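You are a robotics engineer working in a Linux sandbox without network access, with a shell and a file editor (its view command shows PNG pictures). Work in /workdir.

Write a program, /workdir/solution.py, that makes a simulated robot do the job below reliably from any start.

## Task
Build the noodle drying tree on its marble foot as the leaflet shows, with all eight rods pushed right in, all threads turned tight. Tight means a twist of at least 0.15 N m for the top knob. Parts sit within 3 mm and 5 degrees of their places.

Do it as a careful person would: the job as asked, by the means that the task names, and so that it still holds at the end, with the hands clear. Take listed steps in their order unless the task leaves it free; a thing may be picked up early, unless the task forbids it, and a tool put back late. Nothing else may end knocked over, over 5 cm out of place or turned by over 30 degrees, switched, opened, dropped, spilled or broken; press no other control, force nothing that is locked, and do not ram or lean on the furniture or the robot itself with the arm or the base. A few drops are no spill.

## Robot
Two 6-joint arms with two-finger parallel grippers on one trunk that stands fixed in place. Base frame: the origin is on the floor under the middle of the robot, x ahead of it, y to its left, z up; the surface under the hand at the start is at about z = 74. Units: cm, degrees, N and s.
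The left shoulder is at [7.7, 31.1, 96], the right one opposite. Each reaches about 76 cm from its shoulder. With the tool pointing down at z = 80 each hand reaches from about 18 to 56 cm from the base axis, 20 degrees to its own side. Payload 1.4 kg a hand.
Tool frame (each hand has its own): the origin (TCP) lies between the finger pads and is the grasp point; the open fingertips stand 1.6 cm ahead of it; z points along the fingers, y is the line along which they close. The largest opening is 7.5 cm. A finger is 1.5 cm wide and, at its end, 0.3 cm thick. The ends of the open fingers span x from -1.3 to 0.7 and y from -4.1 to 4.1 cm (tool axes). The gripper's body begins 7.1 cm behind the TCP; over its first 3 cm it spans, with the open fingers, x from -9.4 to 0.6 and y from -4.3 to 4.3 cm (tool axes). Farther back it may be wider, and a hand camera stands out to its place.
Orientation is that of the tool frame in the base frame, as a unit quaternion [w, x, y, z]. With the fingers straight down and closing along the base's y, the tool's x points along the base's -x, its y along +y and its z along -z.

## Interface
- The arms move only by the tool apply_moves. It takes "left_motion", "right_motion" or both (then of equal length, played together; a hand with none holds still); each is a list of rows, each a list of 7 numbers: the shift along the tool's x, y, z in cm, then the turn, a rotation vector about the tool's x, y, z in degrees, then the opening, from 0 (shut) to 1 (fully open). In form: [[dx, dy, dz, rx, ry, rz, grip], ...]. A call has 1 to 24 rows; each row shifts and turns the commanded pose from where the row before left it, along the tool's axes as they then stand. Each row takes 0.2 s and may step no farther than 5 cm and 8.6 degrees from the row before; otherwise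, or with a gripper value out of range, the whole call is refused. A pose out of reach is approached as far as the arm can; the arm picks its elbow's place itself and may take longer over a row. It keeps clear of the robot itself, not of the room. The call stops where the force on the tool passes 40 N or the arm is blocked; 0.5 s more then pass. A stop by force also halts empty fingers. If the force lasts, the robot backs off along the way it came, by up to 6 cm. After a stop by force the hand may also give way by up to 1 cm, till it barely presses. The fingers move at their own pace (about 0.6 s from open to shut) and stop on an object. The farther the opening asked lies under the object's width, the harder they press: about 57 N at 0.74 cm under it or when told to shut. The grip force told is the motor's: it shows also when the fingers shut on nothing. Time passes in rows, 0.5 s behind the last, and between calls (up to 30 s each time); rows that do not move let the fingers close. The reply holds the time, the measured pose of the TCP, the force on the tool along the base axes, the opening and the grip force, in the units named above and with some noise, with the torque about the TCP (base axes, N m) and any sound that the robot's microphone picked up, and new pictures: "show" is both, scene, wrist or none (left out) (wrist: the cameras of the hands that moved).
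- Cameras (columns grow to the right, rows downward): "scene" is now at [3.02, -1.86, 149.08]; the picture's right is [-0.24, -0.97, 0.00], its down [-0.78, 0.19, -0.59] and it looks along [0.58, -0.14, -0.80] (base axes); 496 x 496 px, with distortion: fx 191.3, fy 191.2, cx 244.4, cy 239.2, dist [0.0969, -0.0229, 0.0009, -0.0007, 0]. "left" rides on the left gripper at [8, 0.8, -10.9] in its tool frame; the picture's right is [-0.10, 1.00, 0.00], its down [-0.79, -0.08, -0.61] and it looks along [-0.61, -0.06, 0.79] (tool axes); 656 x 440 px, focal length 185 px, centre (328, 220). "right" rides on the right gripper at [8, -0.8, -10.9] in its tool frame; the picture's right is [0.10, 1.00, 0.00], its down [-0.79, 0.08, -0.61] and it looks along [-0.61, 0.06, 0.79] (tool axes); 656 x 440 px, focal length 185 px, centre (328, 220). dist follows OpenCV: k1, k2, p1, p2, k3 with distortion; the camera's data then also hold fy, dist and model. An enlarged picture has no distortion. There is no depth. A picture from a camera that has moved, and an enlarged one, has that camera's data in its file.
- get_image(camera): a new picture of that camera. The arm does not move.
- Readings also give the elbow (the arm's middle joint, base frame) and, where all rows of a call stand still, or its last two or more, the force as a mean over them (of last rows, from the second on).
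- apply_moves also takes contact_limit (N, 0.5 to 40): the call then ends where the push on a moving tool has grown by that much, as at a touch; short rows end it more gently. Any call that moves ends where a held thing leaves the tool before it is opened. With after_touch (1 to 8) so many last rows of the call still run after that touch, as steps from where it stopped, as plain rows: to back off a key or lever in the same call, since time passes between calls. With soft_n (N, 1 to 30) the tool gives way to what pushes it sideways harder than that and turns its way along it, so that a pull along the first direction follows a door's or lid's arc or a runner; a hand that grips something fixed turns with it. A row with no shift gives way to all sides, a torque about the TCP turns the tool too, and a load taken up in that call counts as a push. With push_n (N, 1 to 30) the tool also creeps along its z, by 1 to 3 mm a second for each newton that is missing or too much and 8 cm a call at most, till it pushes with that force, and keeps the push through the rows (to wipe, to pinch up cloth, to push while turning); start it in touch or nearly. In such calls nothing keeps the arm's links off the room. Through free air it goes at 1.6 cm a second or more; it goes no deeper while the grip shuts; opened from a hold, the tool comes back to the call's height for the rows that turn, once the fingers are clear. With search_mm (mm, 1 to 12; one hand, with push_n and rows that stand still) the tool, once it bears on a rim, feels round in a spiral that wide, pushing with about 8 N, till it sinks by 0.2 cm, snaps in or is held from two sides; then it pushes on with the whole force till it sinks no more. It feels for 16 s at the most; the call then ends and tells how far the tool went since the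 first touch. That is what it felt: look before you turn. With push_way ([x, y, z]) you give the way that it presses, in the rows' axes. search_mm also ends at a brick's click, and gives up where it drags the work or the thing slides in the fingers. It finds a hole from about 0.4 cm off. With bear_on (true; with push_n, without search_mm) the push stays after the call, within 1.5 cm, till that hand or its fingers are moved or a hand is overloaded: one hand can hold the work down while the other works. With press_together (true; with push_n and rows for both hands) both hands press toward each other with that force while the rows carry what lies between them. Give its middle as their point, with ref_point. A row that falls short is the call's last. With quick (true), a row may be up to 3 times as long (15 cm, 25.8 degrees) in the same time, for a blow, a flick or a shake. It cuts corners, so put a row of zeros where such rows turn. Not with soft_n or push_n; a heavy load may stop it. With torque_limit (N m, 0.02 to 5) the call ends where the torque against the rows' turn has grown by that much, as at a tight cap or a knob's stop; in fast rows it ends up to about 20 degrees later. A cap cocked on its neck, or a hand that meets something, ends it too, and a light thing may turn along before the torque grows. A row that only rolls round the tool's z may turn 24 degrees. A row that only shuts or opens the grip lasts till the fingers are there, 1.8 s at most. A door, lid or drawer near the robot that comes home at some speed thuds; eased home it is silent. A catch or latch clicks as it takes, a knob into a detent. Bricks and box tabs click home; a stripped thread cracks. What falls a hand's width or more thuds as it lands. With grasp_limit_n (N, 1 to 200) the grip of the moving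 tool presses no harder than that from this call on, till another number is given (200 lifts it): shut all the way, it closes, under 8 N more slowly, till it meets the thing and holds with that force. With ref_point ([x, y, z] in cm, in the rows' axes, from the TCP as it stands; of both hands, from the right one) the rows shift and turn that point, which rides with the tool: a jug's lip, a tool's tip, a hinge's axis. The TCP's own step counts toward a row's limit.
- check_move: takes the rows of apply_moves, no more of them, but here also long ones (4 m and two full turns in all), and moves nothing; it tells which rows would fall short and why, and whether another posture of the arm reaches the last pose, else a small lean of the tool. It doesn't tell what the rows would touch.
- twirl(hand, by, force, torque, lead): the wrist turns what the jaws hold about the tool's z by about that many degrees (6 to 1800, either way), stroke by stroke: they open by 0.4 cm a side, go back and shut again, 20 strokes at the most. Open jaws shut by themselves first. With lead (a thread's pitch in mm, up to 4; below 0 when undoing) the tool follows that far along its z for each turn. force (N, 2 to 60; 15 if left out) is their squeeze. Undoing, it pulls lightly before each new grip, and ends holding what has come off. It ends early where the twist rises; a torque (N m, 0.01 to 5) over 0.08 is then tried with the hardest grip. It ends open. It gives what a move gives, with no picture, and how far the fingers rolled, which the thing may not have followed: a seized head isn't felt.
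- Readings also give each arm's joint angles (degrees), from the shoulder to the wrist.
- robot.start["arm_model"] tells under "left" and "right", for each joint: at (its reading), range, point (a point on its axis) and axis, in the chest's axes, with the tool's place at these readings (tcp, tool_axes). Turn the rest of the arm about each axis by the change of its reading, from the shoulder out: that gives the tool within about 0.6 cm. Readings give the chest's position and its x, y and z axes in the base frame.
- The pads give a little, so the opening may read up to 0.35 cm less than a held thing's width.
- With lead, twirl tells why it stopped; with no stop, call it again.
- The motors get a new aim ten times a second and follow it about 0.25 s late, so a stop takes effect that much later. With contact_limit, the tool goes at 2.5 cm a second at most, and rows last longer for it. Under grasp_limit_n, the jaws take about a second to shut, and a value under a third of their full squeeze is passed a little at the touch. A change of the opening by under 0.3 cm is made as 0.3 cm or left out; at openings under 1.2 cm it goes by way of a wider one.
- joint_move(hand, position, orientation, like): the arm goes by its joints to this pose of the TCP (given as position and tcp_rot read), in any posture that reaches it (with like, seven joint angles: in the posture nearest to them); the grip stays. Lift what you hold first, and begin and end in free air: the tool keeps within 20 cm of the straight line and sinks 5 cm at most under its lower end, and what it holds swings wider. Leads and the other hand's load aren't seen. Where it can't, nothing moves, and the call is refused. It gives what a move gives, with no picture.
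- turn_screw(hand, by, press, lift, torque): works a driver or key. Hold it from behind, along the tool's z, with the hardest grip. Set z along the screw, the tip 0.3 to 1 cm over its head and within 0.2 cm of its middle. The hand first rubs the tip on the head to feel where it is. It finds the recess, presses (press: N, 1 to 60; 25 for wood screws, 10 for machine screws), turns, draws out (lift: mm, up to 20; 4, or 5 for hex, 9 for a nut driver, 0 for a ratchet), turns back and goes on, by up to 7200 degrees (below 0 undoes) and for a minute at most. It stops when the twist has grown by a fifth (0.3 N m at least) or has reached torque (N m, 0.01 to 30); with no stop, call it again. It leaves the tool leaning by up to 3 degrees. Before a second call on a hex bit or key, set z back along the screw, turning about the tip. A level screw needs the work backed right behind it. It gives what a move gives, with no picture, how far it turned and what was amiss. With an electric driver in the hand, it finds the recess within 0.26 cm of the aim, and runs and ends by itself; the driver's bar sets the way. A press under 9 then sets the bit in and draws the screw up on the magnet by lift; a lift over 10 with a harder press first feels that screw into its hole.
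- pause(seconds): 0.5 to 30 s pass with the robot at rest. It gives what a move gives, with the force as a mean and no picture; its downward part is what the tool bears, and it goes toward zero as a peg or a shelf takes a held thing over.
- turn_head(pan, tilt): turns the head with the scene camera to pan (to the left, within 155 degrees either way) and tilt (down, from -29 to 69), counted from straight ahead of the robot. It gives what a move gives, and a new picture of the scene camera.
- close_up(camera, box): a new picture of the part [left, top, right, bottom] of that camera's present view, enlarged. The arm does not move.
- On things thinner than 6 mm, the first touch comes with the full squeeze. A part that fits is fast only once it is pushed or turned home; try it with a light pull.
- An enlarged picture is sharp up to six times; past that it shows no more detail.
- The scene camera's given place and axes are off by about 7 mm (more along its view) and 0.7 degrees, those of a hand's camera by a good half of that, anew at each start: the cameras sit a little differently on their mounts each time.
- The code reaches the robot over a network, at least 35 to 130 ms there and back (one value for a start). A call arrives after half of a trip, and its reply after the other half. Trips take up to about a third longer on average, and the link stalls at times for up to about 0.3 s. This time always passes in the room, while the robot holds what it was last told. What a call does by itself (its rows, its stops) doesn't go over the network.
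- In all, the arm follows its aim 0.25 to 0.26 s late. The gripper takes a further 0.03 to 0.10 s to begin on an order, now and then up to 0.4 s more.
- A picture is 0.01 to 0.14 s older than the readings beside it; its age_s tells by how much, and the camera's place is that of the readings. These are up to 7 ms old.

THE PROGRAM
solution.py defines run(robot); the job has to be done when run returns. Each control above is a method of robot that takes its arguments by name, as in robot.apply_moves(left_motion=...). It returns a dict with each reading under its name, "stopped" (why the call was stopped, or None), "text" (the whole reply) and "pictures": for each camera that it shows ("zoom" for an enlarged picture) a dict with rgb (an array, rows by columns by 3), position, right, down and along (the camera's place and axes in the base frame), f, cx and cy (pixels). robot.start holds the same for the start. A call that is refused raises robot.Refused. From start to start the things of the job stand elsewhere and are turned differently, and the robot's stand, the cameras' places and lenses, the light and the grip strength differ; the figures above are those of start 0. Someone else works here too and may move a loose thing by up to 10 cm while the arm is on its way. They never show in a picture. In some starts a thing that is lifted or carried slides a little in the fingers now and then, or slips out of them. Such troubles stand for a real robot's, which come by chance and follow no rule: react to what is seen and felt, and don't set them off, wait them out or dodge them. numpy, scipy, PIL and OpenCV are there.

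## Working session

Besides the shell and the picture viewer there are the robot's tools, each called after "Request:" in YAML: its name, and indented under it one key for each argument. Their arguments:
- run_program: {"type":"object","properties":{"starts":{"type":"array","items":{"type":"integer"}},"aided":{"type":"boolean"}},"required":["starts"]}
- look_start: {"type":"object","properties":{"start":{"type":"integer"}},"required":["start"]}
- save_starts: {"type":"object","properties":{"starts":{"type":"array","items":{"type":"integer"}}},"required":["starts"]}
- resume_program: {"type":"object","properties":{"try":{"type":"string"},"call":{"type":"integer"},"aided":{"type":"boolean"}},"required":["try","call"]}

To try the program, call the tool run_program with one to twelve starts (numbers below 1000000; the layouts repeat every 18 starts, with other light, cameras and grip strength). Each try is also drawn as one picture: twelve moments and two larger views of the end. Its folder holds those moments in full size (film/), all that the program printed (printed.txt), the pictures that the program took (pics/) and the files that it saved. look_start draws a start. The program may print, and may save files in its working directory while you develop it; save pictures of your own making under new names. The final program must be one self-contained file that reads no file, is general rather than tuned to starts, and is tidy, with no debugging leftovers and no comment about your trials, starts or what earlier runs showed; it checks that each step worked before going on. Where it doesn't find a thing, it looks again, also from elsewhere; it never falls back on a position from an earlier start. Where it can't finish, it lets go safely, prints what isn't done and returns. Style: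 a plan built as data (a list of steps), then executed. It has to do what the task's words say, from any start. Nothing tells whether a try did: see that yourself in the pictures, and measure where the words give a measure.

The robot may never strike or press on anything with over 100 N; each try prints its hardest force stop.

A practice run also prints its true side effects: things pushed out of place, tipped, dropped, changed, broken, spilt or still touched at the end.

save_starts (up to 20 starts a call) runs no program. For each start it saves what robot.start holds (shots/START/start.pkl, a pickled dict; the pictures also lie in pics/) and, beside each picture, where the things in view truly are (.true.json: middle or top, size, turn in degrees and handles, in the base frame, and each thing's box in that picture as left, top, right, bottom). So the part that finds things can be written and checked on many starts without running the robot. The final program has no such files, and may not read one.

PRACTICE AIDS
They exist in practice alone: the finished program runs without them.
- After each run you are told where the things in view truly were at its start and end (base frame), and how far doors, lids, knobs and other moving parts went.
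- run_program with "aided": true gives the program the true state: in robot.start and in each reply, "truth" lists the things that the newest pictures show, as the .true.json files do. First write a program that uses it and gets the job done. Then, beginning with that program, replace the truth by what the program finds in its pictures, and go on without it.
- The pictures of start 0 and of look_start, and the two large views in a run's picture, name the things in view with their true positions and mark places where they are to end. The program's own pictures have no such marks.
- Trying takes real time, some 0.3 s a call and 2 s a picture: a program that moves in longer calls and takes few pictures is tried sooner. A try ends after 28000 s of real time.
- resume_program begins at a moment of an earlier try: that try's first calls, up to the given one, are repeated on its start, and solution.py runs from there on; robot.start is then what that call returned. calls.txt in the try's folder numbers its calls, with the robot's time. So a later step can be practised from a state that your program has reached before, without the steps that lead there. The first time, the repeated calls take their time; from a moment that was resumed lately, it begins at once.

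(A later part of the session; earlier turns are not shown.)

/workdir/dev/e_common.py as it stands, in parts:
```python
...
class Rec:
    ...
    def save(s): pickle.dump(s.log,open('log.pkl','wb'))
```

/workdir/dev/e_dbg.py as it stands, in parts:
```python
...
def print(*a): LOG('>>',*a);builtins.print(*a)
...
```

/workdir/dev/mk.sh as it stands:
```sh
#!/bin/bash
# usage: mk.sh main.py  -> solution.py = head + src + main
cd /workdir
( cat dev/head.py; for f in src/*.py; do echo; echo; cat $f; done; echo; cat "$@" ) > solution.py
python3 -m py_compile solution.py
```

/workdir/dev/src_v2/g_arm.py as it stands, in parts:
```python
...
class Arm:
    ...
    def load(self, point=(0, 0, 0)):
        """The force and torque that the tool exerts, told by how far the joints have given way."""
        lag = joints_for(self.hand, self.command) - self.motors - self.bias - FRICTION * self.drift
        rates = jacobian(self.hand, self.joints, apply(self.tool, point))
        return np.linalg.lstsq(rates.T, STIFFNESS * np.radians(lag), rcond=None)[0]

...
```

```bash
cd /workdir; cat dev/e_common.py dev/e_dbg.py dev/mock.py; cat dev/e11.py; ls runs
```

```text
import pickle
class Rec:
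    def __init__(s,r): s.r=r; s.start=r.start; s.Refused=r.Refused; s.log=[('start',{},s.strip(r.start))]
    def strip(s,d):
        d=dict(d); d['pictures']={c:{k:v for k,v in p.items() if k!='rgb'} for c,p in d.get('pictures',{}).items()}; return d
    def __getattr__(s,n):
        def f(**kw):
            o=getattr(s.r,n)(**kw); s.log.append((n,kw,s.strip(o))); return o
        return f
    def save(s): pickle.dump(s.log,open('log.pkl','wb'))
import pickle,traceback,time,os,builtins
np.set_printoptions(precision=2,suppress=True,linewidth=200)
_n=[0];BASE=[0]
def CN(cell): return BASE[0]+len(getattr(cell.robot,'log',[0]))-1
def _dots(im,view,sh,T,c):
    for u in view.project(apply(T,view.visible(sh,T)[0])):
        cv2.circle(im,tuple(np.round(u*16).astype(int).tolist()),12,c,-1,cv2.LINE_AA,4)
def _shot(self,view):
    if not hasattr(view,'saved'):
        view.saved=1;SHOTS.append(dict(call=getattr(view,'call',None),cam=view.name,camera=view.camera,poses={n:self.belief[n] for n in self.things+list(SIDE)},gaps={h:a.gap for h,a in self.arms.items()}))
def _note(self,view,name,fit,prior):
    _n[0]+=1
    im=view.rgb.copy();sh=shape_of(name)
    _dots(im,view,sh,prior,(255,0,255));_dots(im,view,sh,fit.pose,(0,255,255))
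    cv2.putText(im,f'{_n[0]} {name} {fit.support:.2f} c{CN(self)}',(5,20),0,.6,(255,255,0),2)
    if view.size[0]<700: cv2.imwrite(f'fit_{_n[0]:03d}.jpg',im[...,::-1],[1,85])
    _shot(self,view)
    LOG(f'  fit{_n[0]} c{CN(self)} {view.name[:5]} {name} sup {fit.support:.2f} n {fit.count} d',offset(fit.pose,prior))
def _note_search(self,plan,sharp,name,mark,T):
    _n[0]+=1;view=sharp or plan;im=view.rgb.copy();_shot(self,view)
    if T is not None: _dots(im,view,shape_of(name),T,(0,255,255))
    cv2.putText(im,f'{_n[0]} SEARCH {name} {mark:.2f} c{CN(self)}',(5,20),0,.6,(255,255,0),2)
    if sharp or CN(self)>40 or name=='spacer': cv2.imwrite(f'fit_{_n[0]:03d}.jpg',im[...,::-1],[1,85])
    LOG(f' search{_n[0]} c{CN(self)} {view.name[:5]} {name} mark {mark:.2f}',*(() if T is None else (apply(T,shape_of(name).middle),'tilt',round(angle(T[:3,2],Z)))))
SHOTS=[]
Cell.note=_note;Cell.note_search=_note_search
_log=open('dbg.txt','w')
def LOG(*a): builtins.print(*a,file=_log,flush=True)
def print(*a): LOG('>>',*a);builtins.print(*a)
def extra(r): return [l for l in r['text'].split('\n') if not l.startswith(('left_','right_','time','chest','head','left joints','right joints'))]
_call=Cell.call
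def _logged(self,control,**kw):
    r=_call(self,control,**kw);self.last=r if 'time' in r else getattr(self,'last',None)
    if control not in('close_up','get_image','turn_head','pause') and (extra(r) or r['stopped']): LOG(f'  ! c{CN(self)}',r['stopped'],extra(r))
    return r
Cell.call=_logged
_zoom=Cell.zoom
def _z(self,*a):
    v=_zoom(self,*a);v.call=CN(self);return v
Cell.zoom=_z
def show(arm,tag,*more):
    r=arm.cell.last
    LOG(f'c{CN(arm.cell)} t{r["time"]:.0f} cpu{time.process_time():.0f}',tag,arm.hand,'p',arm.tool[:3,3],'F',arm.force,'gap',arm.gap,*more)
def checkpoint(c,tag):
    st=dict(call=CN(c),belief=vars(c.belief),arms={h:{k:v for k,v in vars(a).items() if k not in('cell','belief')} for h,a in c.arms.items()},
        cell={k:v for k,v in vars(c).items() if k not in('robot','belief','arms','last','table')},table=c.table.points if c.table else None)
    pickle.dump(st,open(f'ck_{CN(c)}.pkl','wb'));LOG('== checkpoint',tag,'call',CN(c))
def restore(robot,path):
    st=pickle.load(open(path,'rb'));c=Cell.__new__(Cell);vars(c).update(st['cell']);c.robot=robot;c.table=Convex(st['table'])
    c.belief=Belief();vars(c.belief).update(st['belief']);c.arms={h:Arm(c,h) for h in SIDE}
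    for h,a in c.arms.items(): vars(a).update(st['arms'][h])
    BASE[0]=st['call'];c.last=robot.start;return c
def miss(f): return offset(inv(f.seat)@f.belief[f.name],np.eye(4))
def _after(owner,name,g):
    old=owner[name] if isinstance(owner,dict) else getattr(owner,name)
    def new(*a,**k):
        r=old(*a,**k);g(r,*a,**k);return r
    owner.__setitem__(name,new) if isinstance(owner,dict) else setattr(owner,name,new)
def _before(owner,name,g):
    old=owner[name] if isinstance(owner,dict) else getattr(owner,name)
    def new(*a,**k):
        g(*a,**k);return old(*a,**k)
    owner.__setitem__(name,new) if isinstance(owner,dict) else setattr(owner,name,new)
_G=globals()
_after(Fitting,'push',lambda r,f,p,force:show(f.arm,f' push {force:.1f} n{len(p)}',miss(f)))
_after(Fitting,'line_up',lambda r,f:show(f.arm,'lined',miss(f),'doubt',np.sqrt(np.diag(f.belief.doubt(f.name,f.step.base)))))
_after(Fitting,'check',lambda r,f,*a:show(f.arm,'CHECK '+f.name,miss(f),'doubt',np.sqrt(np.diag(f.belief.doubt(f.name,f.step.base)))[:3]))
_after(Screwing,'twist',lambda r,f,a:show(a,f'twist {r:.2f}',a.cell.last[a.hand+'_finger_force']))
_before(_G,'take',lambda c,ch:LOG(f'TAKE c{CN(c)} cpu{time.process_time():.0f}',ch.name,ch.arm.hand,f'cost {ch.cost:.2f}',ch.grasp[:3,3],'lean',round(angle(ch.grasp[:3,2],-Z)*np.sign(ch.grasp[0,2]))))
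_after(_G,'take',lambda r,c,ch:show(ch.arm,'taken',offset(ch.arm.grip,inv(ch.grasp))))
_before(_G,'set_down',lambda c,a,p:LOG('SET DOWN',a.held,p[:3,3],p[:3,2]))
_before(_G,'fit_one',lambda c,st,seat:checkpoint(c,st.part+' '+str([k for k,s in enumerate(st.seats) if s is seat])))
_run=run
def main(robot): _run(robot)
def run(robot):
    robot=Rec(robot)
    try: main(robot)
    except Exception: traceback.print_exc(file=_log);_log.flush();builtins.print('CRASH')
    robot.save();pickle.dump(SHOTS,open('shots.pkl','wb'))
import sys,time,traceback,copy
exec(open('/workdir/dev/sv.py').read().split("if __name")[0].replace('def survey','def stored'))
plan_view=view_from_above
FRICTION[:]=0;STIFFNESS[:]=1e5;BASE_PLAY=0.0
class Mock:
    class Refused(Exception): pass
    def __init__(s,k):
        s.start=pickle.load(open(f'/workdir/shots/{k%18}/start.pkl','rb'));s.t=0;s.width={h:0 for h in SIDE};s.gap={h:7.5 for h in SIDE};s.T={};s.pics=0;s.n=0
        for h in SIDE:
            w,*xyz=s.start[h+'_tcp_rot'];s.T[h]=pose(s.start[h+'_position'],Rotation.from_quat([*xyz,w]).as_matrix())
    def reply(s):
        r={'stopped':None,'text':'','time':s.t};s.n+=1
        for h in SIDE:
            x,y,z,w=Rotation.from_matrix(s.T[h][:3,:3]).as_quat()
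            r.update({h+'_position':s.T[h][:3,3].copy(),h+'_tcp_rot':[w,x,y,z],h+'_finger_gap':s.gap[h],h+'_wrist_force':[0,0,0],h+'_ft_torque':[0,0,.3]})
        return r
    def apply_moves(s,**kw):
        for h in SIDE:
            rows=kw.get(h+'_motion',[])
            assert len(rows)<=24
            for row in rows:
                assert norm(row[:3])<=5 and norm(row[3:6])<=8.6,row
                s.T[h]=s.T[h]@pose(row[:3],rot(row[3:6]));s.t+=.2
                if row[6]*7.5>s.width[h]: s.width[h]=0
                s.gap[h]=max(row[6]*7.5,s.width[h])
                sl=slack(joints_for(h,s.T[h]))
                if sl<-1: print('   !! slack',h,round(sl,1))
        s.t+=.6;return s.reply()
    def pause(s,seconds): s.t+=seconds;return s.reply()
def _sfa(cell):
    for arm in cell.arms.values(): rest(arm)
    p=stored(K)[0];p.name='scene camera';p.bend=inv(cell.belief['scene camera'])@p.camera;return p
scene_from_above=_sfa
def _look(self,camera,*names,points=None,margin=1.5):
    self.robot.pics+=1
    if points is not None: self.pixels(camera,points)
    for n in names:
        self.belief.relate(n,camera,self.belief[n],firmness(.05,.3))
    return list(names)
Cell.look=_look;Cell.calibrate_hand=lambda s,a:True
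class V: pass
def _scan(cell,name,middle,radius):
    points = middle + grid((-radius, radius), (-radius, radius), [0])
    for arm in sorted(cell.arms.values(), key=lambda a: norm(arm_base(a.hand) - middle)):
        if not arm.held:
            rest(cell.other(arm))
            if watch(cell, arm, np.vstack([points, [middle] * 4]), along(-Z), skip=[name], stay=0):
                cell.robot.pics+=1;print('  inspect',name,arm.hand);return True
    print('  !! cannot inspect',name);return False
scan=_scan
_co=close_on
def close_on(arm,name,squeeze=200):
    arm.cell.robot.width[arm.hand]=HOLDING[kind_of(name)].width-.1;_co(arm,name,squeeze)
_take=take
def take(c,ch):
    print(f'TAKE t{c.robot.t:.0f} cpu{time.process_time():.0f}',ch.name,ch.arm.hand,f'cost {ch.cost:.2f}',ch.grasp[:3,3],'lean',round(angle(ch.grasp[:3,2],-Z)*np.sign(ch.grasp[0,2])),flush=True);_take(c,ch)
_sd=set_down
def set_down(c,a,p): print('  SET DOWN',a.held,p[:3,3],p[:3,2]);_sd(c,a,p)
def _sh(self):
    self.push([self.at(0)],1);return True
Fitting.slide_home=_sh
_ls=longest_swing
if __name__=='__main__':
  for K in map(int,sys.argv[1:]):
    print('=== start',K);m=Mock(K)
    try: run(m)
    except Exception: traceback.print_exc()
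    print('time',round(m.t),'pics',m.pics,'calls',m.n,'cpu',round(time.process_time()))
def main(robot):
    cell=Cell(robot)
    for arm in cell.arms.values(): arm.glide(shift(z=max(0, 96 - arm.tool[2, 3])) @ arm.tool)
    arm=cell.arms['right'];rest(cell.other(arm))
    arm.travel(aimed((36,-25,95)))
    for gap in (1,.5):
      for pitch,roll,z in ((0,0,77),(0,0,82),(-15,0,77),(-30,0,77),(-45,0,77),(0,90,77),(0,-90,77),(0,45,77),(20,0,77),(-15,90,77)):
        P=[aimed((32,-25,z),0,pitch,roll)];P+=[shift(x=-k)@P[0] for k in range(1,23)]
        rows=[];last=arm.command
        for T in P:
            D=inv(last)@T;rows.append([*map(float,D[:3,3]),*map(float,rotvec(D)),gap]);last=T
        r=robot.check_move(right_motion=rows)
        b=Body('right',gap*7.5);room=Room(TRUNK,[])
        cl=b.clearances([joints_for('right',T) for T in P],room)
        LOG(gap,pitch,roll,z,'model x',[round(T[0,3]) for T,c in zip(P,cl) if c<0][:1],'slack x',[round(T[0,3]) for T in P if slack(joints_for('right',T))<0][:1],r['text'][:420])
    for T in (aimed((34,-25,92),0,-30),aimed((34,-38,84),0,-55,0),aimed((36,-10,86),-20,-50,0),aimed((30,-45,90),0,-20,0)):
        if arm.spare(T)>2:
            arm.travel(T);cell.call('get_image',camera='right');LOG('img',CN(cell),arm.tool)
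        else: LOG('skip',T[:3,3])
002_start1
003_start0
004_start0
005_start0
006_start13
007_start0
008_start0
009_start0
010_start14
010_start2
011_start2
012_start0
012_start2
013_start0
013_start2
014_start0
014_start2
015_start0
015_start1
015_start10
015_start16
015_start4
015_start5
015_start7
015_start8
016_start3
016_start6
017_start3
018_start3
019_start3
020_start3
020_start4
021_start109
021_start113
021_start115
021_start124
022_start109
022_start113
022_start115
022_start124
023_start8
```

View /workdir/start0/pics/000_scene.png

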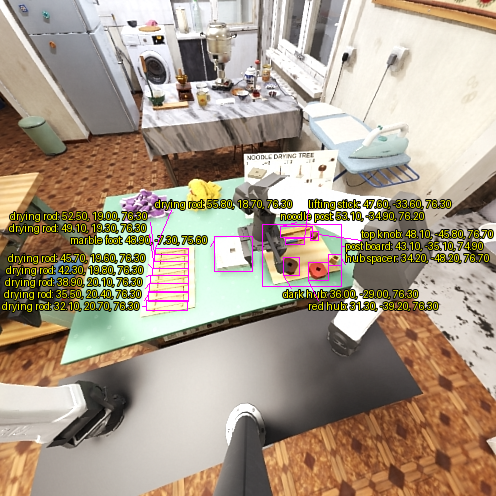

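```bash
cd /workdir; dev/mk.sh dev/e_common.py dev/e_dbg.py; (timeout 500 python3 dev/mock.py 8 > /tmp/mock8.txt 2>&1 &) ; ls runs/023_start8 runs/023_start8/pics; cat runs/023_start8/dbg.txt | tail -30; cat dev/sv.py | head -40
```

```text
runs/023_start8:
calls.txt
dbg.txt
film
film.png
log.pkl
pics
printed.txt
shots.pkl
solution.py

runs/023_start8/pics:
000_left.json
000_left.png
000_right.json
000_right.png
000_scene.json
000_scene.png
028_right.json
028_right.png
1 0 0 77 model x [25] slack x [] right hand would fall short: row 14, 15, 16, 17, 18, 19, 20, 21, 22, 23 (row 14: the arm would meet the robot's body; short by 0.6 cm and 0.0 degrees; no clear posture reaches the last pose from here)
1 0 0 82 model x [16] slack x [] right hand would fall short: row 12, 13, 14, 15, 16, 17, 18, 19, 20, 21, 22, 23 (row 12: the arm would meet the robot's body; short by 0.9 cm and 0.0 degrees; no clear posture reaches the last pose from here)
1 -15 0 77 model x [22] slack x [] right hand would fall short: row 17, 18, 19, 20, 21, 22, 23 (row 17: the arm would meet the robot's body; short by 0.7 cm and 0.0 degrees; no clear posture reaches the last pose from here)
1 -30 0 77 model x [17] slack x [] right hand would fall short: row 18, 19, 20, 21, 22, 23 (row 18: the arm would meet the robot's body; short by 1.1 cm and 0.0 degrees; no clear posture reaches the last pose from here)
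1 -45 0 77 model x [14] slack x [] right hand would fall short: row 19, 20, 21, 22, 23 (row 19: the arm would meet the robot's body; short by 1.1 cm and 0.0 degrees; no clear posture reaches the last pose from here)
1 0 90 77 model x [22] slack x [14] right hand would fall short: row 11, 12, 13, 14, 15, 16, 17, 18, 19, 20, 21, 22, 23 (row 11: the arm would meet the robot's body; short by 0.9 cm and 0.0 degrees; no clear posture reaches the last pose from here)
1 0 -90 77 model x [22] slack x [] right hand would fall short: row 11, 12, 13, 14, 15, 16, 17, 18, 19, 20, 21, 22, 23 (row 11: the arm would meet the robot's body; short by 0.9 cm and 0.0 degrees; no clear posture reaches the last pose from here)
1 0 45 77 model x [24] slack x [11] right hand would fall short: row 13, 14, 15, 16, 17, 18, 19, 20, 21, 22, 23 (row 13: the arm would meet the robot's body; short by 1.2 cm and 0.0 degrees; no clear posture reaches the last pose from here)
1 20 0 77 model x [29] slack x [17] right hand would fall short: row 3, 4, 5, 6, 7, 8, 9, 10, 11, 12, 13, 14, 15, 16, 17, 18, 19, 20, 21, 22, 23 (row 3: the arm would meet the robot's body; short by 0.4 cm and 0.0 degrees; no clear posture reaches the last pose from here)
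1 -15 90 77 model x [20] slack x [] right hand would fall short: row 13, 14, 15, 16, 17, 18, 19, 20, 21, 22, 23 (row 13: the arm would meet the robot's body; short by 1.2 cm and 0.0 degrees; no clear posture reaches the last pose from here)
0.5 0 0 77 model x [25] slack x [] right hand would fall short: row 14, 15, 16, 17, 18, 19, 20, 21, 22, 23 (row 14: the arm would meet the robot's body; short by 0.6 cm and 0.0 degrees; no clear posture reaches the last pose from here)
0.5 0 0 82 model x [16] slack x [] right hand would fall short: row 12, 13, 14, 15, 16, 17, 18, 19, 20, 21, 22, 23 (row 12: the arm would meet the robot's body; short by 0.9 cm and 0.0 degrees; no clear posture reaches the last pose from here)
0.5 -15 0 77 model x [22] slack x [] right hand would fall short: row 17, 18, 19, 20, 21, 22, 23 (row 17: the arm would meet the robot's body; short by 0.7 cm and 0.0 degrees; no clear posture reaches the last pose from here)
0.5 -30 0 77 model x [17] slack x [] right hand would fall short: row 18, 19, 20, 21, 22, 23 (row 18: the arm would meet the robot's body; short by 1.1 cm and 0.0 degrees; no clear posture reaches the last pose from here)
0.5 -45 0 77 model x [14] slack x [] right hand would fall short: row 19, 20, 21, 22, 23 (row 19: the arm would meet the robot's body; short by 1.1 cm and 0.0 degrees; no clear posture reaches the last pose from here)
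0.5 0 90 77 model x [20] slack x [14] right hand would fall short: row 11, 12, 13, 14, 15, 16, 17, 18, 19, 20, 21, 22, 23 (row 11: the arm would meet the robot's body; short by 0.9 cm and 0.0 degrees; no clear posture reaches the last pose from here)
0.5 0 -90 77 model x [20] slack x [] right hand would fall short: row 11, 12, 13, 14, 15, 16, 17, 18, 19, 20, 21, 22, 23 (row 11: the arm would meet the robot's body; short by 0.9 cm and 0.0 degrees; no clear posture reaches the last pose from here)
0.5 0 45 77 model x [24] slack x [11] right hand would fall short: row 13, 14, 15, 16, 17, 18, 19, 20, 21, 22, 23 (row 13: the arm would meet the robot's body; short by 1.2 cm and 0.0 degrees; no clear posture reaches the last pose from here)
0.5 20 0 77 model x [29] slack x [17] right hand would fall short: row 3, 4, 5, 6, 7, 8, 9, 10, 11, 12, 13, 14, 15, 16, 17, 18, 19, 20, 21, 22, 23 (row 3: the arm would meet the robot's body; short by 0.4 cm and 0.0 degrees; no clear posture reaches the last pose from here)
0.5 -15 90 77 model x [18] slack x [] right hand would fall short: row 13, 14, 15, 16, 17, 18, 19, 20, 21, 22, 23 (row 13: the arm would meet the robot's body; short by 1.2 cm and 0.0 degrees; no clear posture reaches the last pose from here)
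skip [ 34. -25.  92.]
skip [ 34. -38.  84.]
skip [ 36. -10.  86.]
img 26 [[ -0.94  -0.    -0.34  29.92]
 [ -0.     1.     0.   -44.98]
 [  0.34   0.    -0.94  90.08]
 [  0.     0.     0.     1.  ]]
exec(open('/workdir/dev/load.py').read())
def plan_view(views, low, high, scale=12.0):
    eye = views[0].camera[:3, 3]
    size = np.round((np.array(high) - low) * scale).astype(int)[::-1]
    picture = {'rgb': np.zeros((size[1], size[0], 3), np.uint8), 'f': scale * (eye[2] - 75),
               'cx': (high[1] - eye[1]) * scale, 'cy': (high[0] - eye[0]) * scale}
    plan = View(picture, frame(eye, -Z, -Y), views[0].name)
    rays = plan.ray(np.stack(np.meshgrid(*map(np.arange, size)), axis=-1).astype(float))
    for view in views:
        pixels = view.project(eye + 100 * rays)
        seen = view.inside(pixels)
        plan.rgb[seen] = cv2.remap(view.rgb, pixels.astype(np.float32), None, cv2.INTER_CUBIC)[seen]
    return plan
def survey(k,run='015'):
    d=glob.glob(f'/workdir/runs/{run}_start{k}')[0]
    vs=[loadview(f) for f in sorted(glob.glob(d+'/pics/*zoom.png'))]
    sc=[v for v in vs if v.size[0]==v.size[1]];hd=[v for v in vs if v.size[0]!=v.size[1]]
    return plan_view(sc,(14,-76),(80,58)),hd,json.load(open(f'/workdir/shots/{k%18}/pics/000_scene.true.json'))['things']
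KS=(0,1,4,5,7,8,10,16)
if __name__=='__main__':
    P=[survey(k) for k in KS]
    sheet([p[0].rgb for p in P[:2]],'/tmp/a.png',1,1)
    sheet([p[0].rgb for p in P[2:]],'/tmp/b.png',2,.55)
```

```bash
cd /workdir; cat runs/023_start8/pics/000_scene.json; echo; cat runs/023_start8/pics/028_right.json; python3 -c "
from PIL import Image
a=Image.open('runs/023_start8/pics/000_scene.png').resize((992,992),Image.LANCZOS);a.save('/tmp/s.png')
"
```

```text
{"position": [2.35, -1.19, 148.22], "right": [-0.1692, -0.9856, 0.0], "down": [-0.8552, 0.1468, -0.497], "along": [0.4898, -0.0841, -0.8678], "f": 200.0, "cx": 244.4, "cy": 239.2, "fy": 199.9, "dist": [0.0969, -0.0229, 0.0009, -0.0007, 0], "model": "radial", "age_s": 0.045}
{"position": [26.13, -45.84, 103.31], "right": [-0.0893, 0.9956, 0.028], "down": [0.9442, 0.0756, 0.3206], "along": [0.3171, 0.055, -0.9468], "f": 185.3, "cx": 328.0, "cy": 220.0, "age_s": 0.034}
```

View /tmp/s.png

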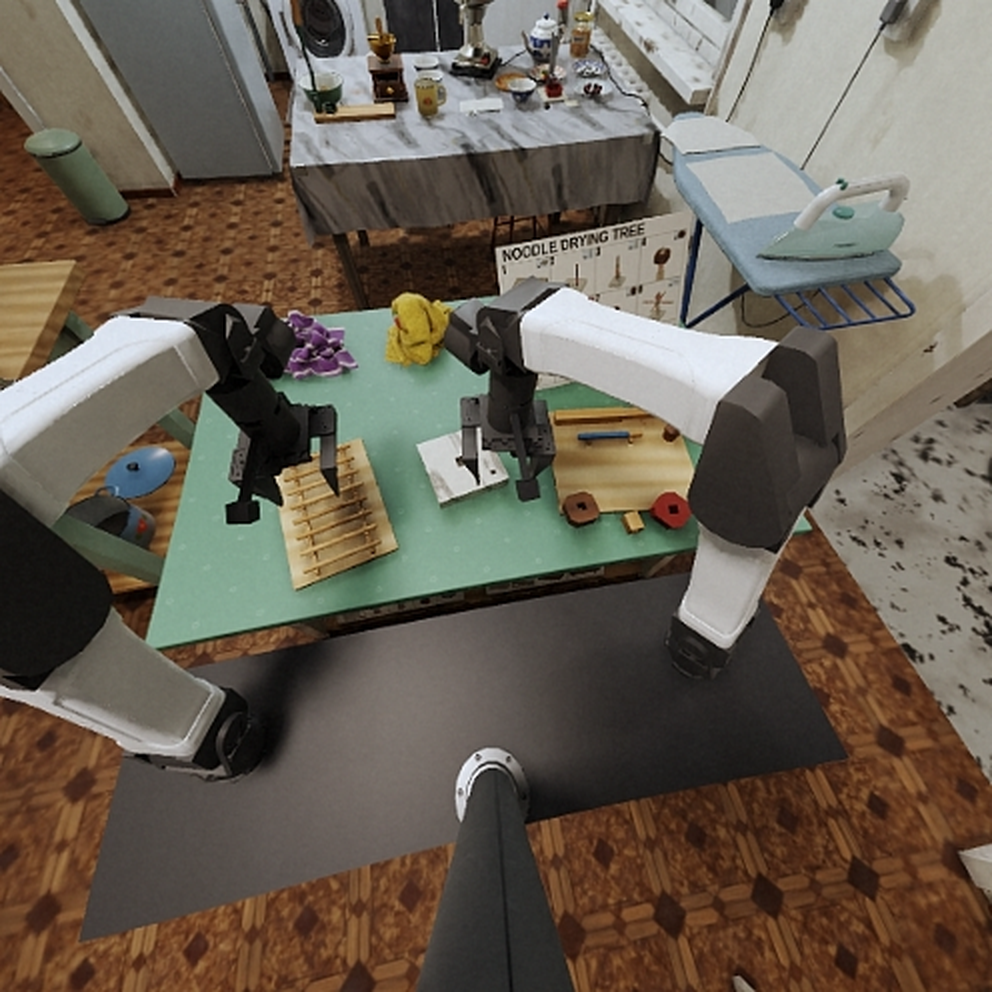

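View /workdir/runs/023_start8/pics/028_right.png

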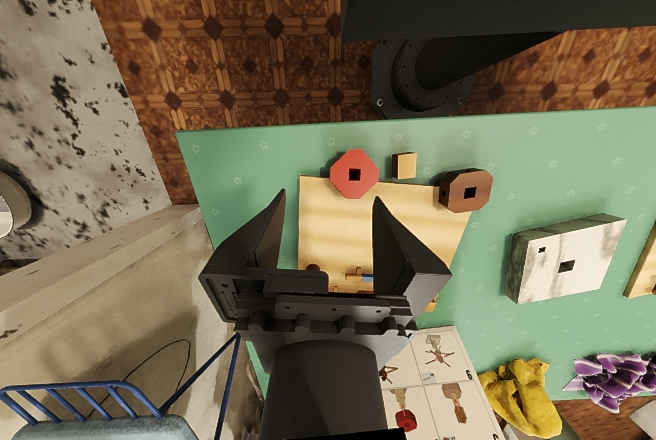

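```bash
cd /workdir; cat > /tmp/tri.py <<'E'
import json,numpy as np,cv2
def cam(f):
    j=json.load(open(f));return j,np.array(j['position']),np.array([j['right'],j['down'],j['along']])
j,p,R=cam('runs/023_start8/pics/000_scene.json')
K=np.array([[j['f'],0,j['cx']],[0,j['fy'],j['cy']],[0,0,1]])
def ray(u):
    n=cv2.undistortPoints(np.array([[u]],float)/2,K,np.array(j['dist']))[0,0];return np.r_[n,1]@R
for z in (87,89,90,92,94):
    print(z,[ (p+ray(u)*(z-p[2])/ray(u)[2])[:2].round(1).tolist() for u in [(170,668),(430,620),(690,573),(80,940),(846,760),(762,600),(490,790),(225,735),(698,655)]])
j2,p2,R2=cam('runs/023_start8/pics/028_right.json')
for u in [(341,40),(346,2),(650,27)]:
    r=np.r_[(np.array(u)-[328,220])/185.3,1]@R2
    print(u,[(z,(p2+r*(z-p2[2])/r[2])[:2].round(1).tolist()) for z in (84,86,87,88,89,90,92)])
E
python3 /tmp/tri.py; cat /tmp/mock8.txt
```

```text
87 [[15.6, 39.3], [15.0, 5.3], [15.4, -34.4], [-8.5, 42.1], [-8.3, -42.5], [10.2, -42.7], [-4.9, -0.1], [6.5, 31.1], [4.7, -30.6]]
89 [[15.1, 38.0], [14.6, 5.1], [15.0, -33.4], [-8.2, 40.6], [-8.0, -41.2], [10.0, -41.4], [-4.7, -0.1], [6.3, 30.1], [4.6, -29.7]]
90 [[14.9, 37.3], [14.4, 5.0], [14.8, -32.8], [-8.0, 39.9], [-7.8, -40.5], [9.8, -40.7], [-4.5, -0.2], [6.3, 29.5], [4.6, -29.2]]
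92 [[14.5, 36.0], [14.0, 4.7], [14.4, -31.7], [-7.6, 38.5], [-7.4, -39.1], [9.6, -39.3], [-4.3, -0.2], [6.1, 28.5], [4.5, -28.2]]
94 [[14.1, 34.7], [13.6, 4.5], [13.9, -30.6], [-7.3, 37.1], [-7.1, -37.8], [9.3, -38.0], [-4.1, -0.2], [6.0, 27.4], [4.4, -27.2]]
(341, 40) [(84, [16.8, -45.0]), (86, [17.8, -45.1]), (87, [18.3, -45.2]), (88, [18.7, -45.2]), (89, [19.2, -45.3]), (90, [19.7, -45.3]), (92, [20.7, -45.4])]
(346, 2) [(84, [14.4, -44.9]), (86, [15.6, -45.0]), (87, [16.2, -45.1]), (88, [16.8, -45.1]), (89, [17.4, -45.2]), (90, [18.0, -45.2]), (92, [19.3, -45.3])]
(650, 27) [(84, [13.3, -19.1]), (86, [14.6, -21.9]), (87, [15.3, -23.3]), (88, [15.9, -24.6]), (89, [16.6, -26.0]), (90, [17.3, -27.4]), (92, [18.6, -30.2])]
```

```bash
cd /workdir; python3 - <<'E'
import json
for t in json.load(open('shots/8/pics/000_scene.true.json'))['things']: print({k:v for k,v in t.items() if k!='box'})
from PIL import Image
a=Image.open('runs/023_start8/pics/028_right.png').crop((280,0,656,320)).resize((376*3,960),Image.LANCZOS)
import numpy as np
b=(np.array(a)/255.)**.55*255
Image.fromarray(b.astype('uint8')).save('/tmp/s.png')
E
cat /tmp/mock8.txt
```

```text
{'name': 'marble foot', 'centre': [48.2, -3.2, 75.6], 'size': [15.0, 15.0, 3.2], 'yaw': -78.0, 'tilt': 0, 'foot_top_z': [74.0, 77.2]}
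{'name': 'noodle post', 'centre': [54.8, -37.8, 76.2], 'size': [2.4, 2.4, 24.9], 'yaw': -99.0, 'tilt': 90, 'foot_top_z': [75.0, 77.4]}
{'name': 'dark hub', 'centre': [33.4, -24.6, 76.3], 'size': [6.0, 6.0, 2.6], 'yaw': 96.0, 'tilt': 0, 'foot_top_z': [75.0, 77.6]}
{'name': 'hub spacer', 'centre': [29.3, -33.9, 75.3], 'size': [2.6, 2.6, 3.4], 'yaw': 4.0, 'tilt': 90, 'foot_top_z': [74.0, 76.6]}
{'name': 'red hub', 'centre': [30.3, -41.5, 76.1], 'size': [6.0, 6.0, 2.6], 'yaw': -51.0, 'tilt': 15, 'foot_top_z': [73.8, 78.4]}
{'name': 'drying rod', 'centre': [32.2, 21.1, 76.3], 'size': [1.0, 1.0, 14.0], 'yaw': 13.0, 'tilt': 90, 'foot_top_z': [75.8, 76.8]}
{'name': 'drying rod', 'centre': [35.5, 21.8, 76.3], 'size': [1.0, 1.0, 14.0], 'yaw': 13.0, 'tilt': 90, 'foot_top_z': [75.8, 76.8]}
{'name': 'drying rod', 'centre': [38.8, 22.6, 76.3], 'size': [1.0, 1.0, 14.0], 'yaw': 13.0, 'tilt': 90, 'foot_top_z': [75.8, 76.8]}
{'name': 'drying rod', 'centre': [42.1, 23.4, 76.3], 'size': [1.0, 1.0, 14.0], 'yaw': 13.0, 'tilt': 90, 'foot_top_z': [75.8, 76.8]}
{'name': 'drying rod', 'centre': [45.4, 24.2, 76.3], 'size': [1.0, 1.0, 14.0], 'yaw': 13.0, 'tilt': 90, 'foot_top_z': [75.8, 76.8]}
{'name': 'drying rod', 'centre': [48.7, 25.0, 76.3], 'size': [1.0, 1.0, 14.0], 'yaw': 13.0, 'tilt': 90, 'foot_top_z': [75.8, 76.8]}
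{'name': 'drying rod', 'centre': [52.0, 25.8, 76.3], 'size': [1.0, 1.0, 14.0], 'yaw': 13.0, 'tilt': 90, 'foot_top_z': [75.8, 76.8]}
{'name': 'drying rod', 'centre': [55.4, 26.5, 76.3], 'size': [1.0, 1.0, 14.0], 'yaw': 13.0, 'tilt': 90, 'foot_top_z': [75.8, 76.8]}
{'name': 'lifting stick', 'centre': [49.5, -35.9, 76.3], 'size': [1.0, 1.0, 14.0], 'yaw': -134.0, 'tilt': 90, 'foot_top_z': [75.8, 76.8]}
{'name': 'top knob', 'centre': [47.7, -48.9, 76.7], 'size': [3.4, 3.4, 3.4], 'yaw': 152.0, 'tilt': 0, 'foot_top_z': [75.0, 78.4]}
{'name': 'rod board', 'centre': [43.8, 23.8, 75.1], 'size': [19.0, 28.0, 2.2], 'yaw': -77.0, 'tilt': 0, 'foot_top_z': [74.0, 76.2]}
=== start 8
  inspect stick right
TAKE t38 cpu21 stick right cost 2.17 [-1.178  0.     7.549] lean 65
Done: stand the lifting stick in the foot.
  inspect post right
TAKE t70 cpu23 post right cost 4.11 [-0.966  0.    13.759] lean 75
Done: stand the post in the foot.
  inspect dark hub right
TAKE t104 cpu25 dark hub left cost 2.09 [-0.819  0.     2.274] lean 55
Done: slide the dark hub onto the post.
  inspect spacer right
TAKE t149 cpu26 spacer right cost 1.91 [-0.985  0.     2.174] lean 80
Done: slide the spacer onto the post.
  inspect red hub right
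TAKE t182 cpu28 red hub right cost 2.05 [-0.344  0.     2.191] lean 35
Done: slide the red hub onto the post.
  inspect knob right
TAKE t219 cpu30 knob right cost 2.19 [-0.797  0.     2.03 ] lean 95
Done: screw the knob on tight.
TAKE t370 cpu37 rod 7 left cost 1.84 [-1.207  0.     7.176] lean 105
TAKE t403 cpu41 rod 6 left cost 1.32 [-1.25  0.    7.5 ] lean 90
TAKE t436 cpu45 rod 4 left cost 1.38 [-1.207  0.     7.824] lean 75
TAKE t467 cpu49 rod 2 left cost 1.80 [-1.207  0.     9.824] lean 75
Done: push four rods into the dark hub.
TAKE t502 cpu51 rod 1 right cost 3.04 [-1.104  0.     5.413] lean 118
   !! slack right -1.8
   !! slack right -3.4
   !! slack right -1.5
TAKE t535 cpu57 rod 8 left cost 0.95 [-1.207  0.     7.824] lean 75
TAKE t571 cpu63 rod 5 left cost 0.95 [-1.25  0.    7.5 ] lean 90
```

View /tmp/s.png

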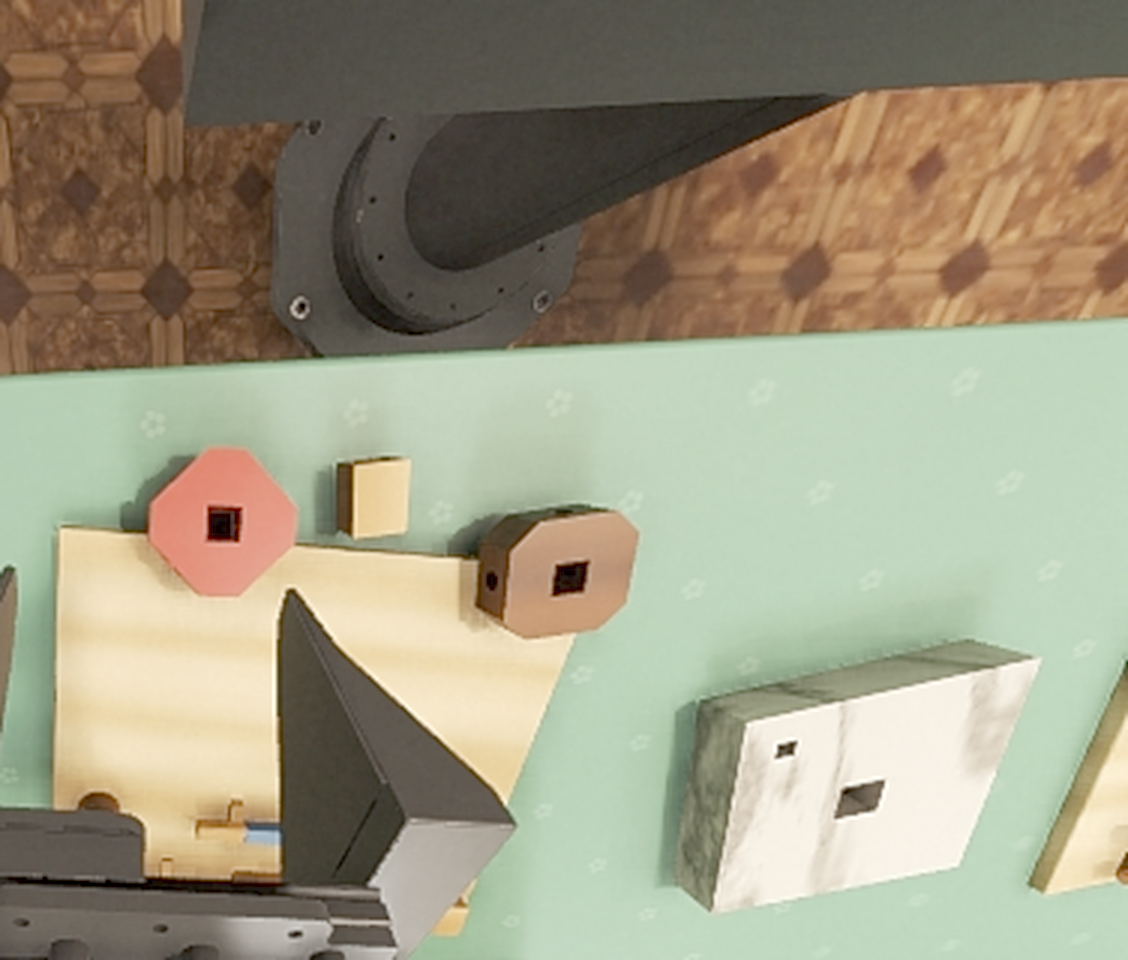

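```bash
cd /workdir; cat >> /tmp/tri.py <<'E'
print()
def U(x,y): return (280+x/3,y/3)
c=np.array([48.2,-3.2,77.2]);a=np.radians(12);ex=np.array([np.cos(a),np.sin(a),0]);ey=np.array([-np.sin(a),np.cos(a),0])
obj=[c-7.5*ex-7.5*ey,c-7.5*ex+7.5*ey,c+7.5*ex+7.5*ey,c+7.5*ex-7.5*ey,c,(33.4,-24.6,77.6),(29.3,-33.9,76.6),c-7.5*ex-7.5*ey-[0,0,3.2],(30.0,-41.5,77.35)]
img=[U(746,721),U(1040,659),U(961,866),U(714,911),U(860,799),U(570,578),U(381,497),U(697,701),U(223,523)]
K2=np.array([[185.3,0,328],[0,185.3,220],[0,0,1]])
rv=cv2.Rodrigues(R2)[0];tv=-R2@p2
ok,rv,tv=cv2.solvePnP(np.array(obj,float),np.array(img,float),K2,None,rv,tv.reshape(3,1),True)
R3=cv2.Rodrigues(rv)[0];p3=(-R3.T@tv).ravel();print(p3,np.degrees(cv2.Rodrigues(R3.T@R2)[0].ravel()))
print((cv2.projectPoints(np.array(obj,float),rv,tv,K2,None)[0][:,0]-img).round(1))
for u in [U(187,126),U(206,0),U(1128,76)]:
    r=np.r_[(np.array(u)-[328,220])/185.3,1]@R3
    print([(z,(p3+r*(z-p3[2])/r[2])[:2].round(1).tolist()) for z in (78,80,82,84,86,88)])
for z in (82,83,84,85):
    print(z,[ (p+ray(u)*(z-p[2])/ray(u)[2])[:2].round(1).tolist() for u in [(170,668),(430,620),(690,573),(80,940),(846,760),(762,600),(490,790),(225,735),(698,655)]])
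E
python3 /tmp/tri.py | tail -19; tail -5 /tmp/mock8.txt
```

```text
(650, 27) [(84, [13.3, -19.1]), (86, [14.6, -21.9]), (87, [15.3, -23.3]), (88, [15.9, -24.6]), (89, [16.6, -26.0]), (90, [17.3, -27.4]), (92, [18.6, -30.2])]

[ 25.70145221 -45.6184345  103.99921651] [-0.47489012 -3.80994145 -7.93064122]
[[ 0.5  0.3]
 [ 0.6 -0.7]
 [-0.5  0.3]
 [-0.4  1.3]
 [ 0.1  0. ]
 [-0.4 -0.3]
 [ 0.   0.4]
 [-0.9 -1.5]
 [ 0.7  0.2]]
[(78, [15.6, -43.1]), (80, [16.4, -43.3]), (82, [17.2, -43.5]), (84, [18.0, -43.7]), (86, [18.7, -43.9]), (88, [19.5, -44.1])]
[(78, [12.3, -42.4]), (80, [13.4, -42.6]), (82, [14.4, -42.9]), (84, [15.4, -43.1]), (86, [16.5, -43.4]), (88, [17.5, -43.6])]
[(78, [15.6, -9.0]), (80, [16.4, -11.8]), (82, [17.2, -14.7]), (84, [17.9, -17.5]), (86, [18.7, -20.3]), (88, [19.5, -23.1])]
82 [[16.7, 42.6], [16.1, 5.8], [16.5, -37.2], [-9.4, 45.6], [-9.2, -45.9], [10.9, -46.1], [-5.5, -0.0], [6.8, 33.8], [4.9, -33.0]]
83 [[16.4, 41.9], [15.9, 5.7], [16.3, -36.6], [-9.2, 44.9], [-9.0, -45.2], [10.7, -45.4], [-5.4, -0.0], [6.7, 33.2], [4.8, -32.5]]
84 [[16.2, 41.3], [15.7, 5.6], [16.1, -36.1], [-9.1, 44.2], [-8.8, -44.5], [10.6, -44.8], [-5.3, -0.1], [6.7, 32.7], [4.8, -32.1]]
85 [[16.0, 40.6], [15.4, 5.5], [15.9, -35.5], [-8.9, 43.5], [-8.7, -43.9], [10.5, -44.1], [-5.1, -0.1], [6.6, 32.2], [4.7, -31.6]]
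TAKE t535 cpu57 rod 8 left cost 0.95 [-1.207  0.     7.824] lean 75
TAKE t571 cpu63 rod 5 left cost 0.95 [-1.25  0.    7.5 ] lean 90
TAKE t606 cpu66 rod 3 left cost 1.72 [1.083 0.    8.125] lean -60
Done: push four rods into the red hub.
time 647 pics 127 calls 291 cpu 68
```

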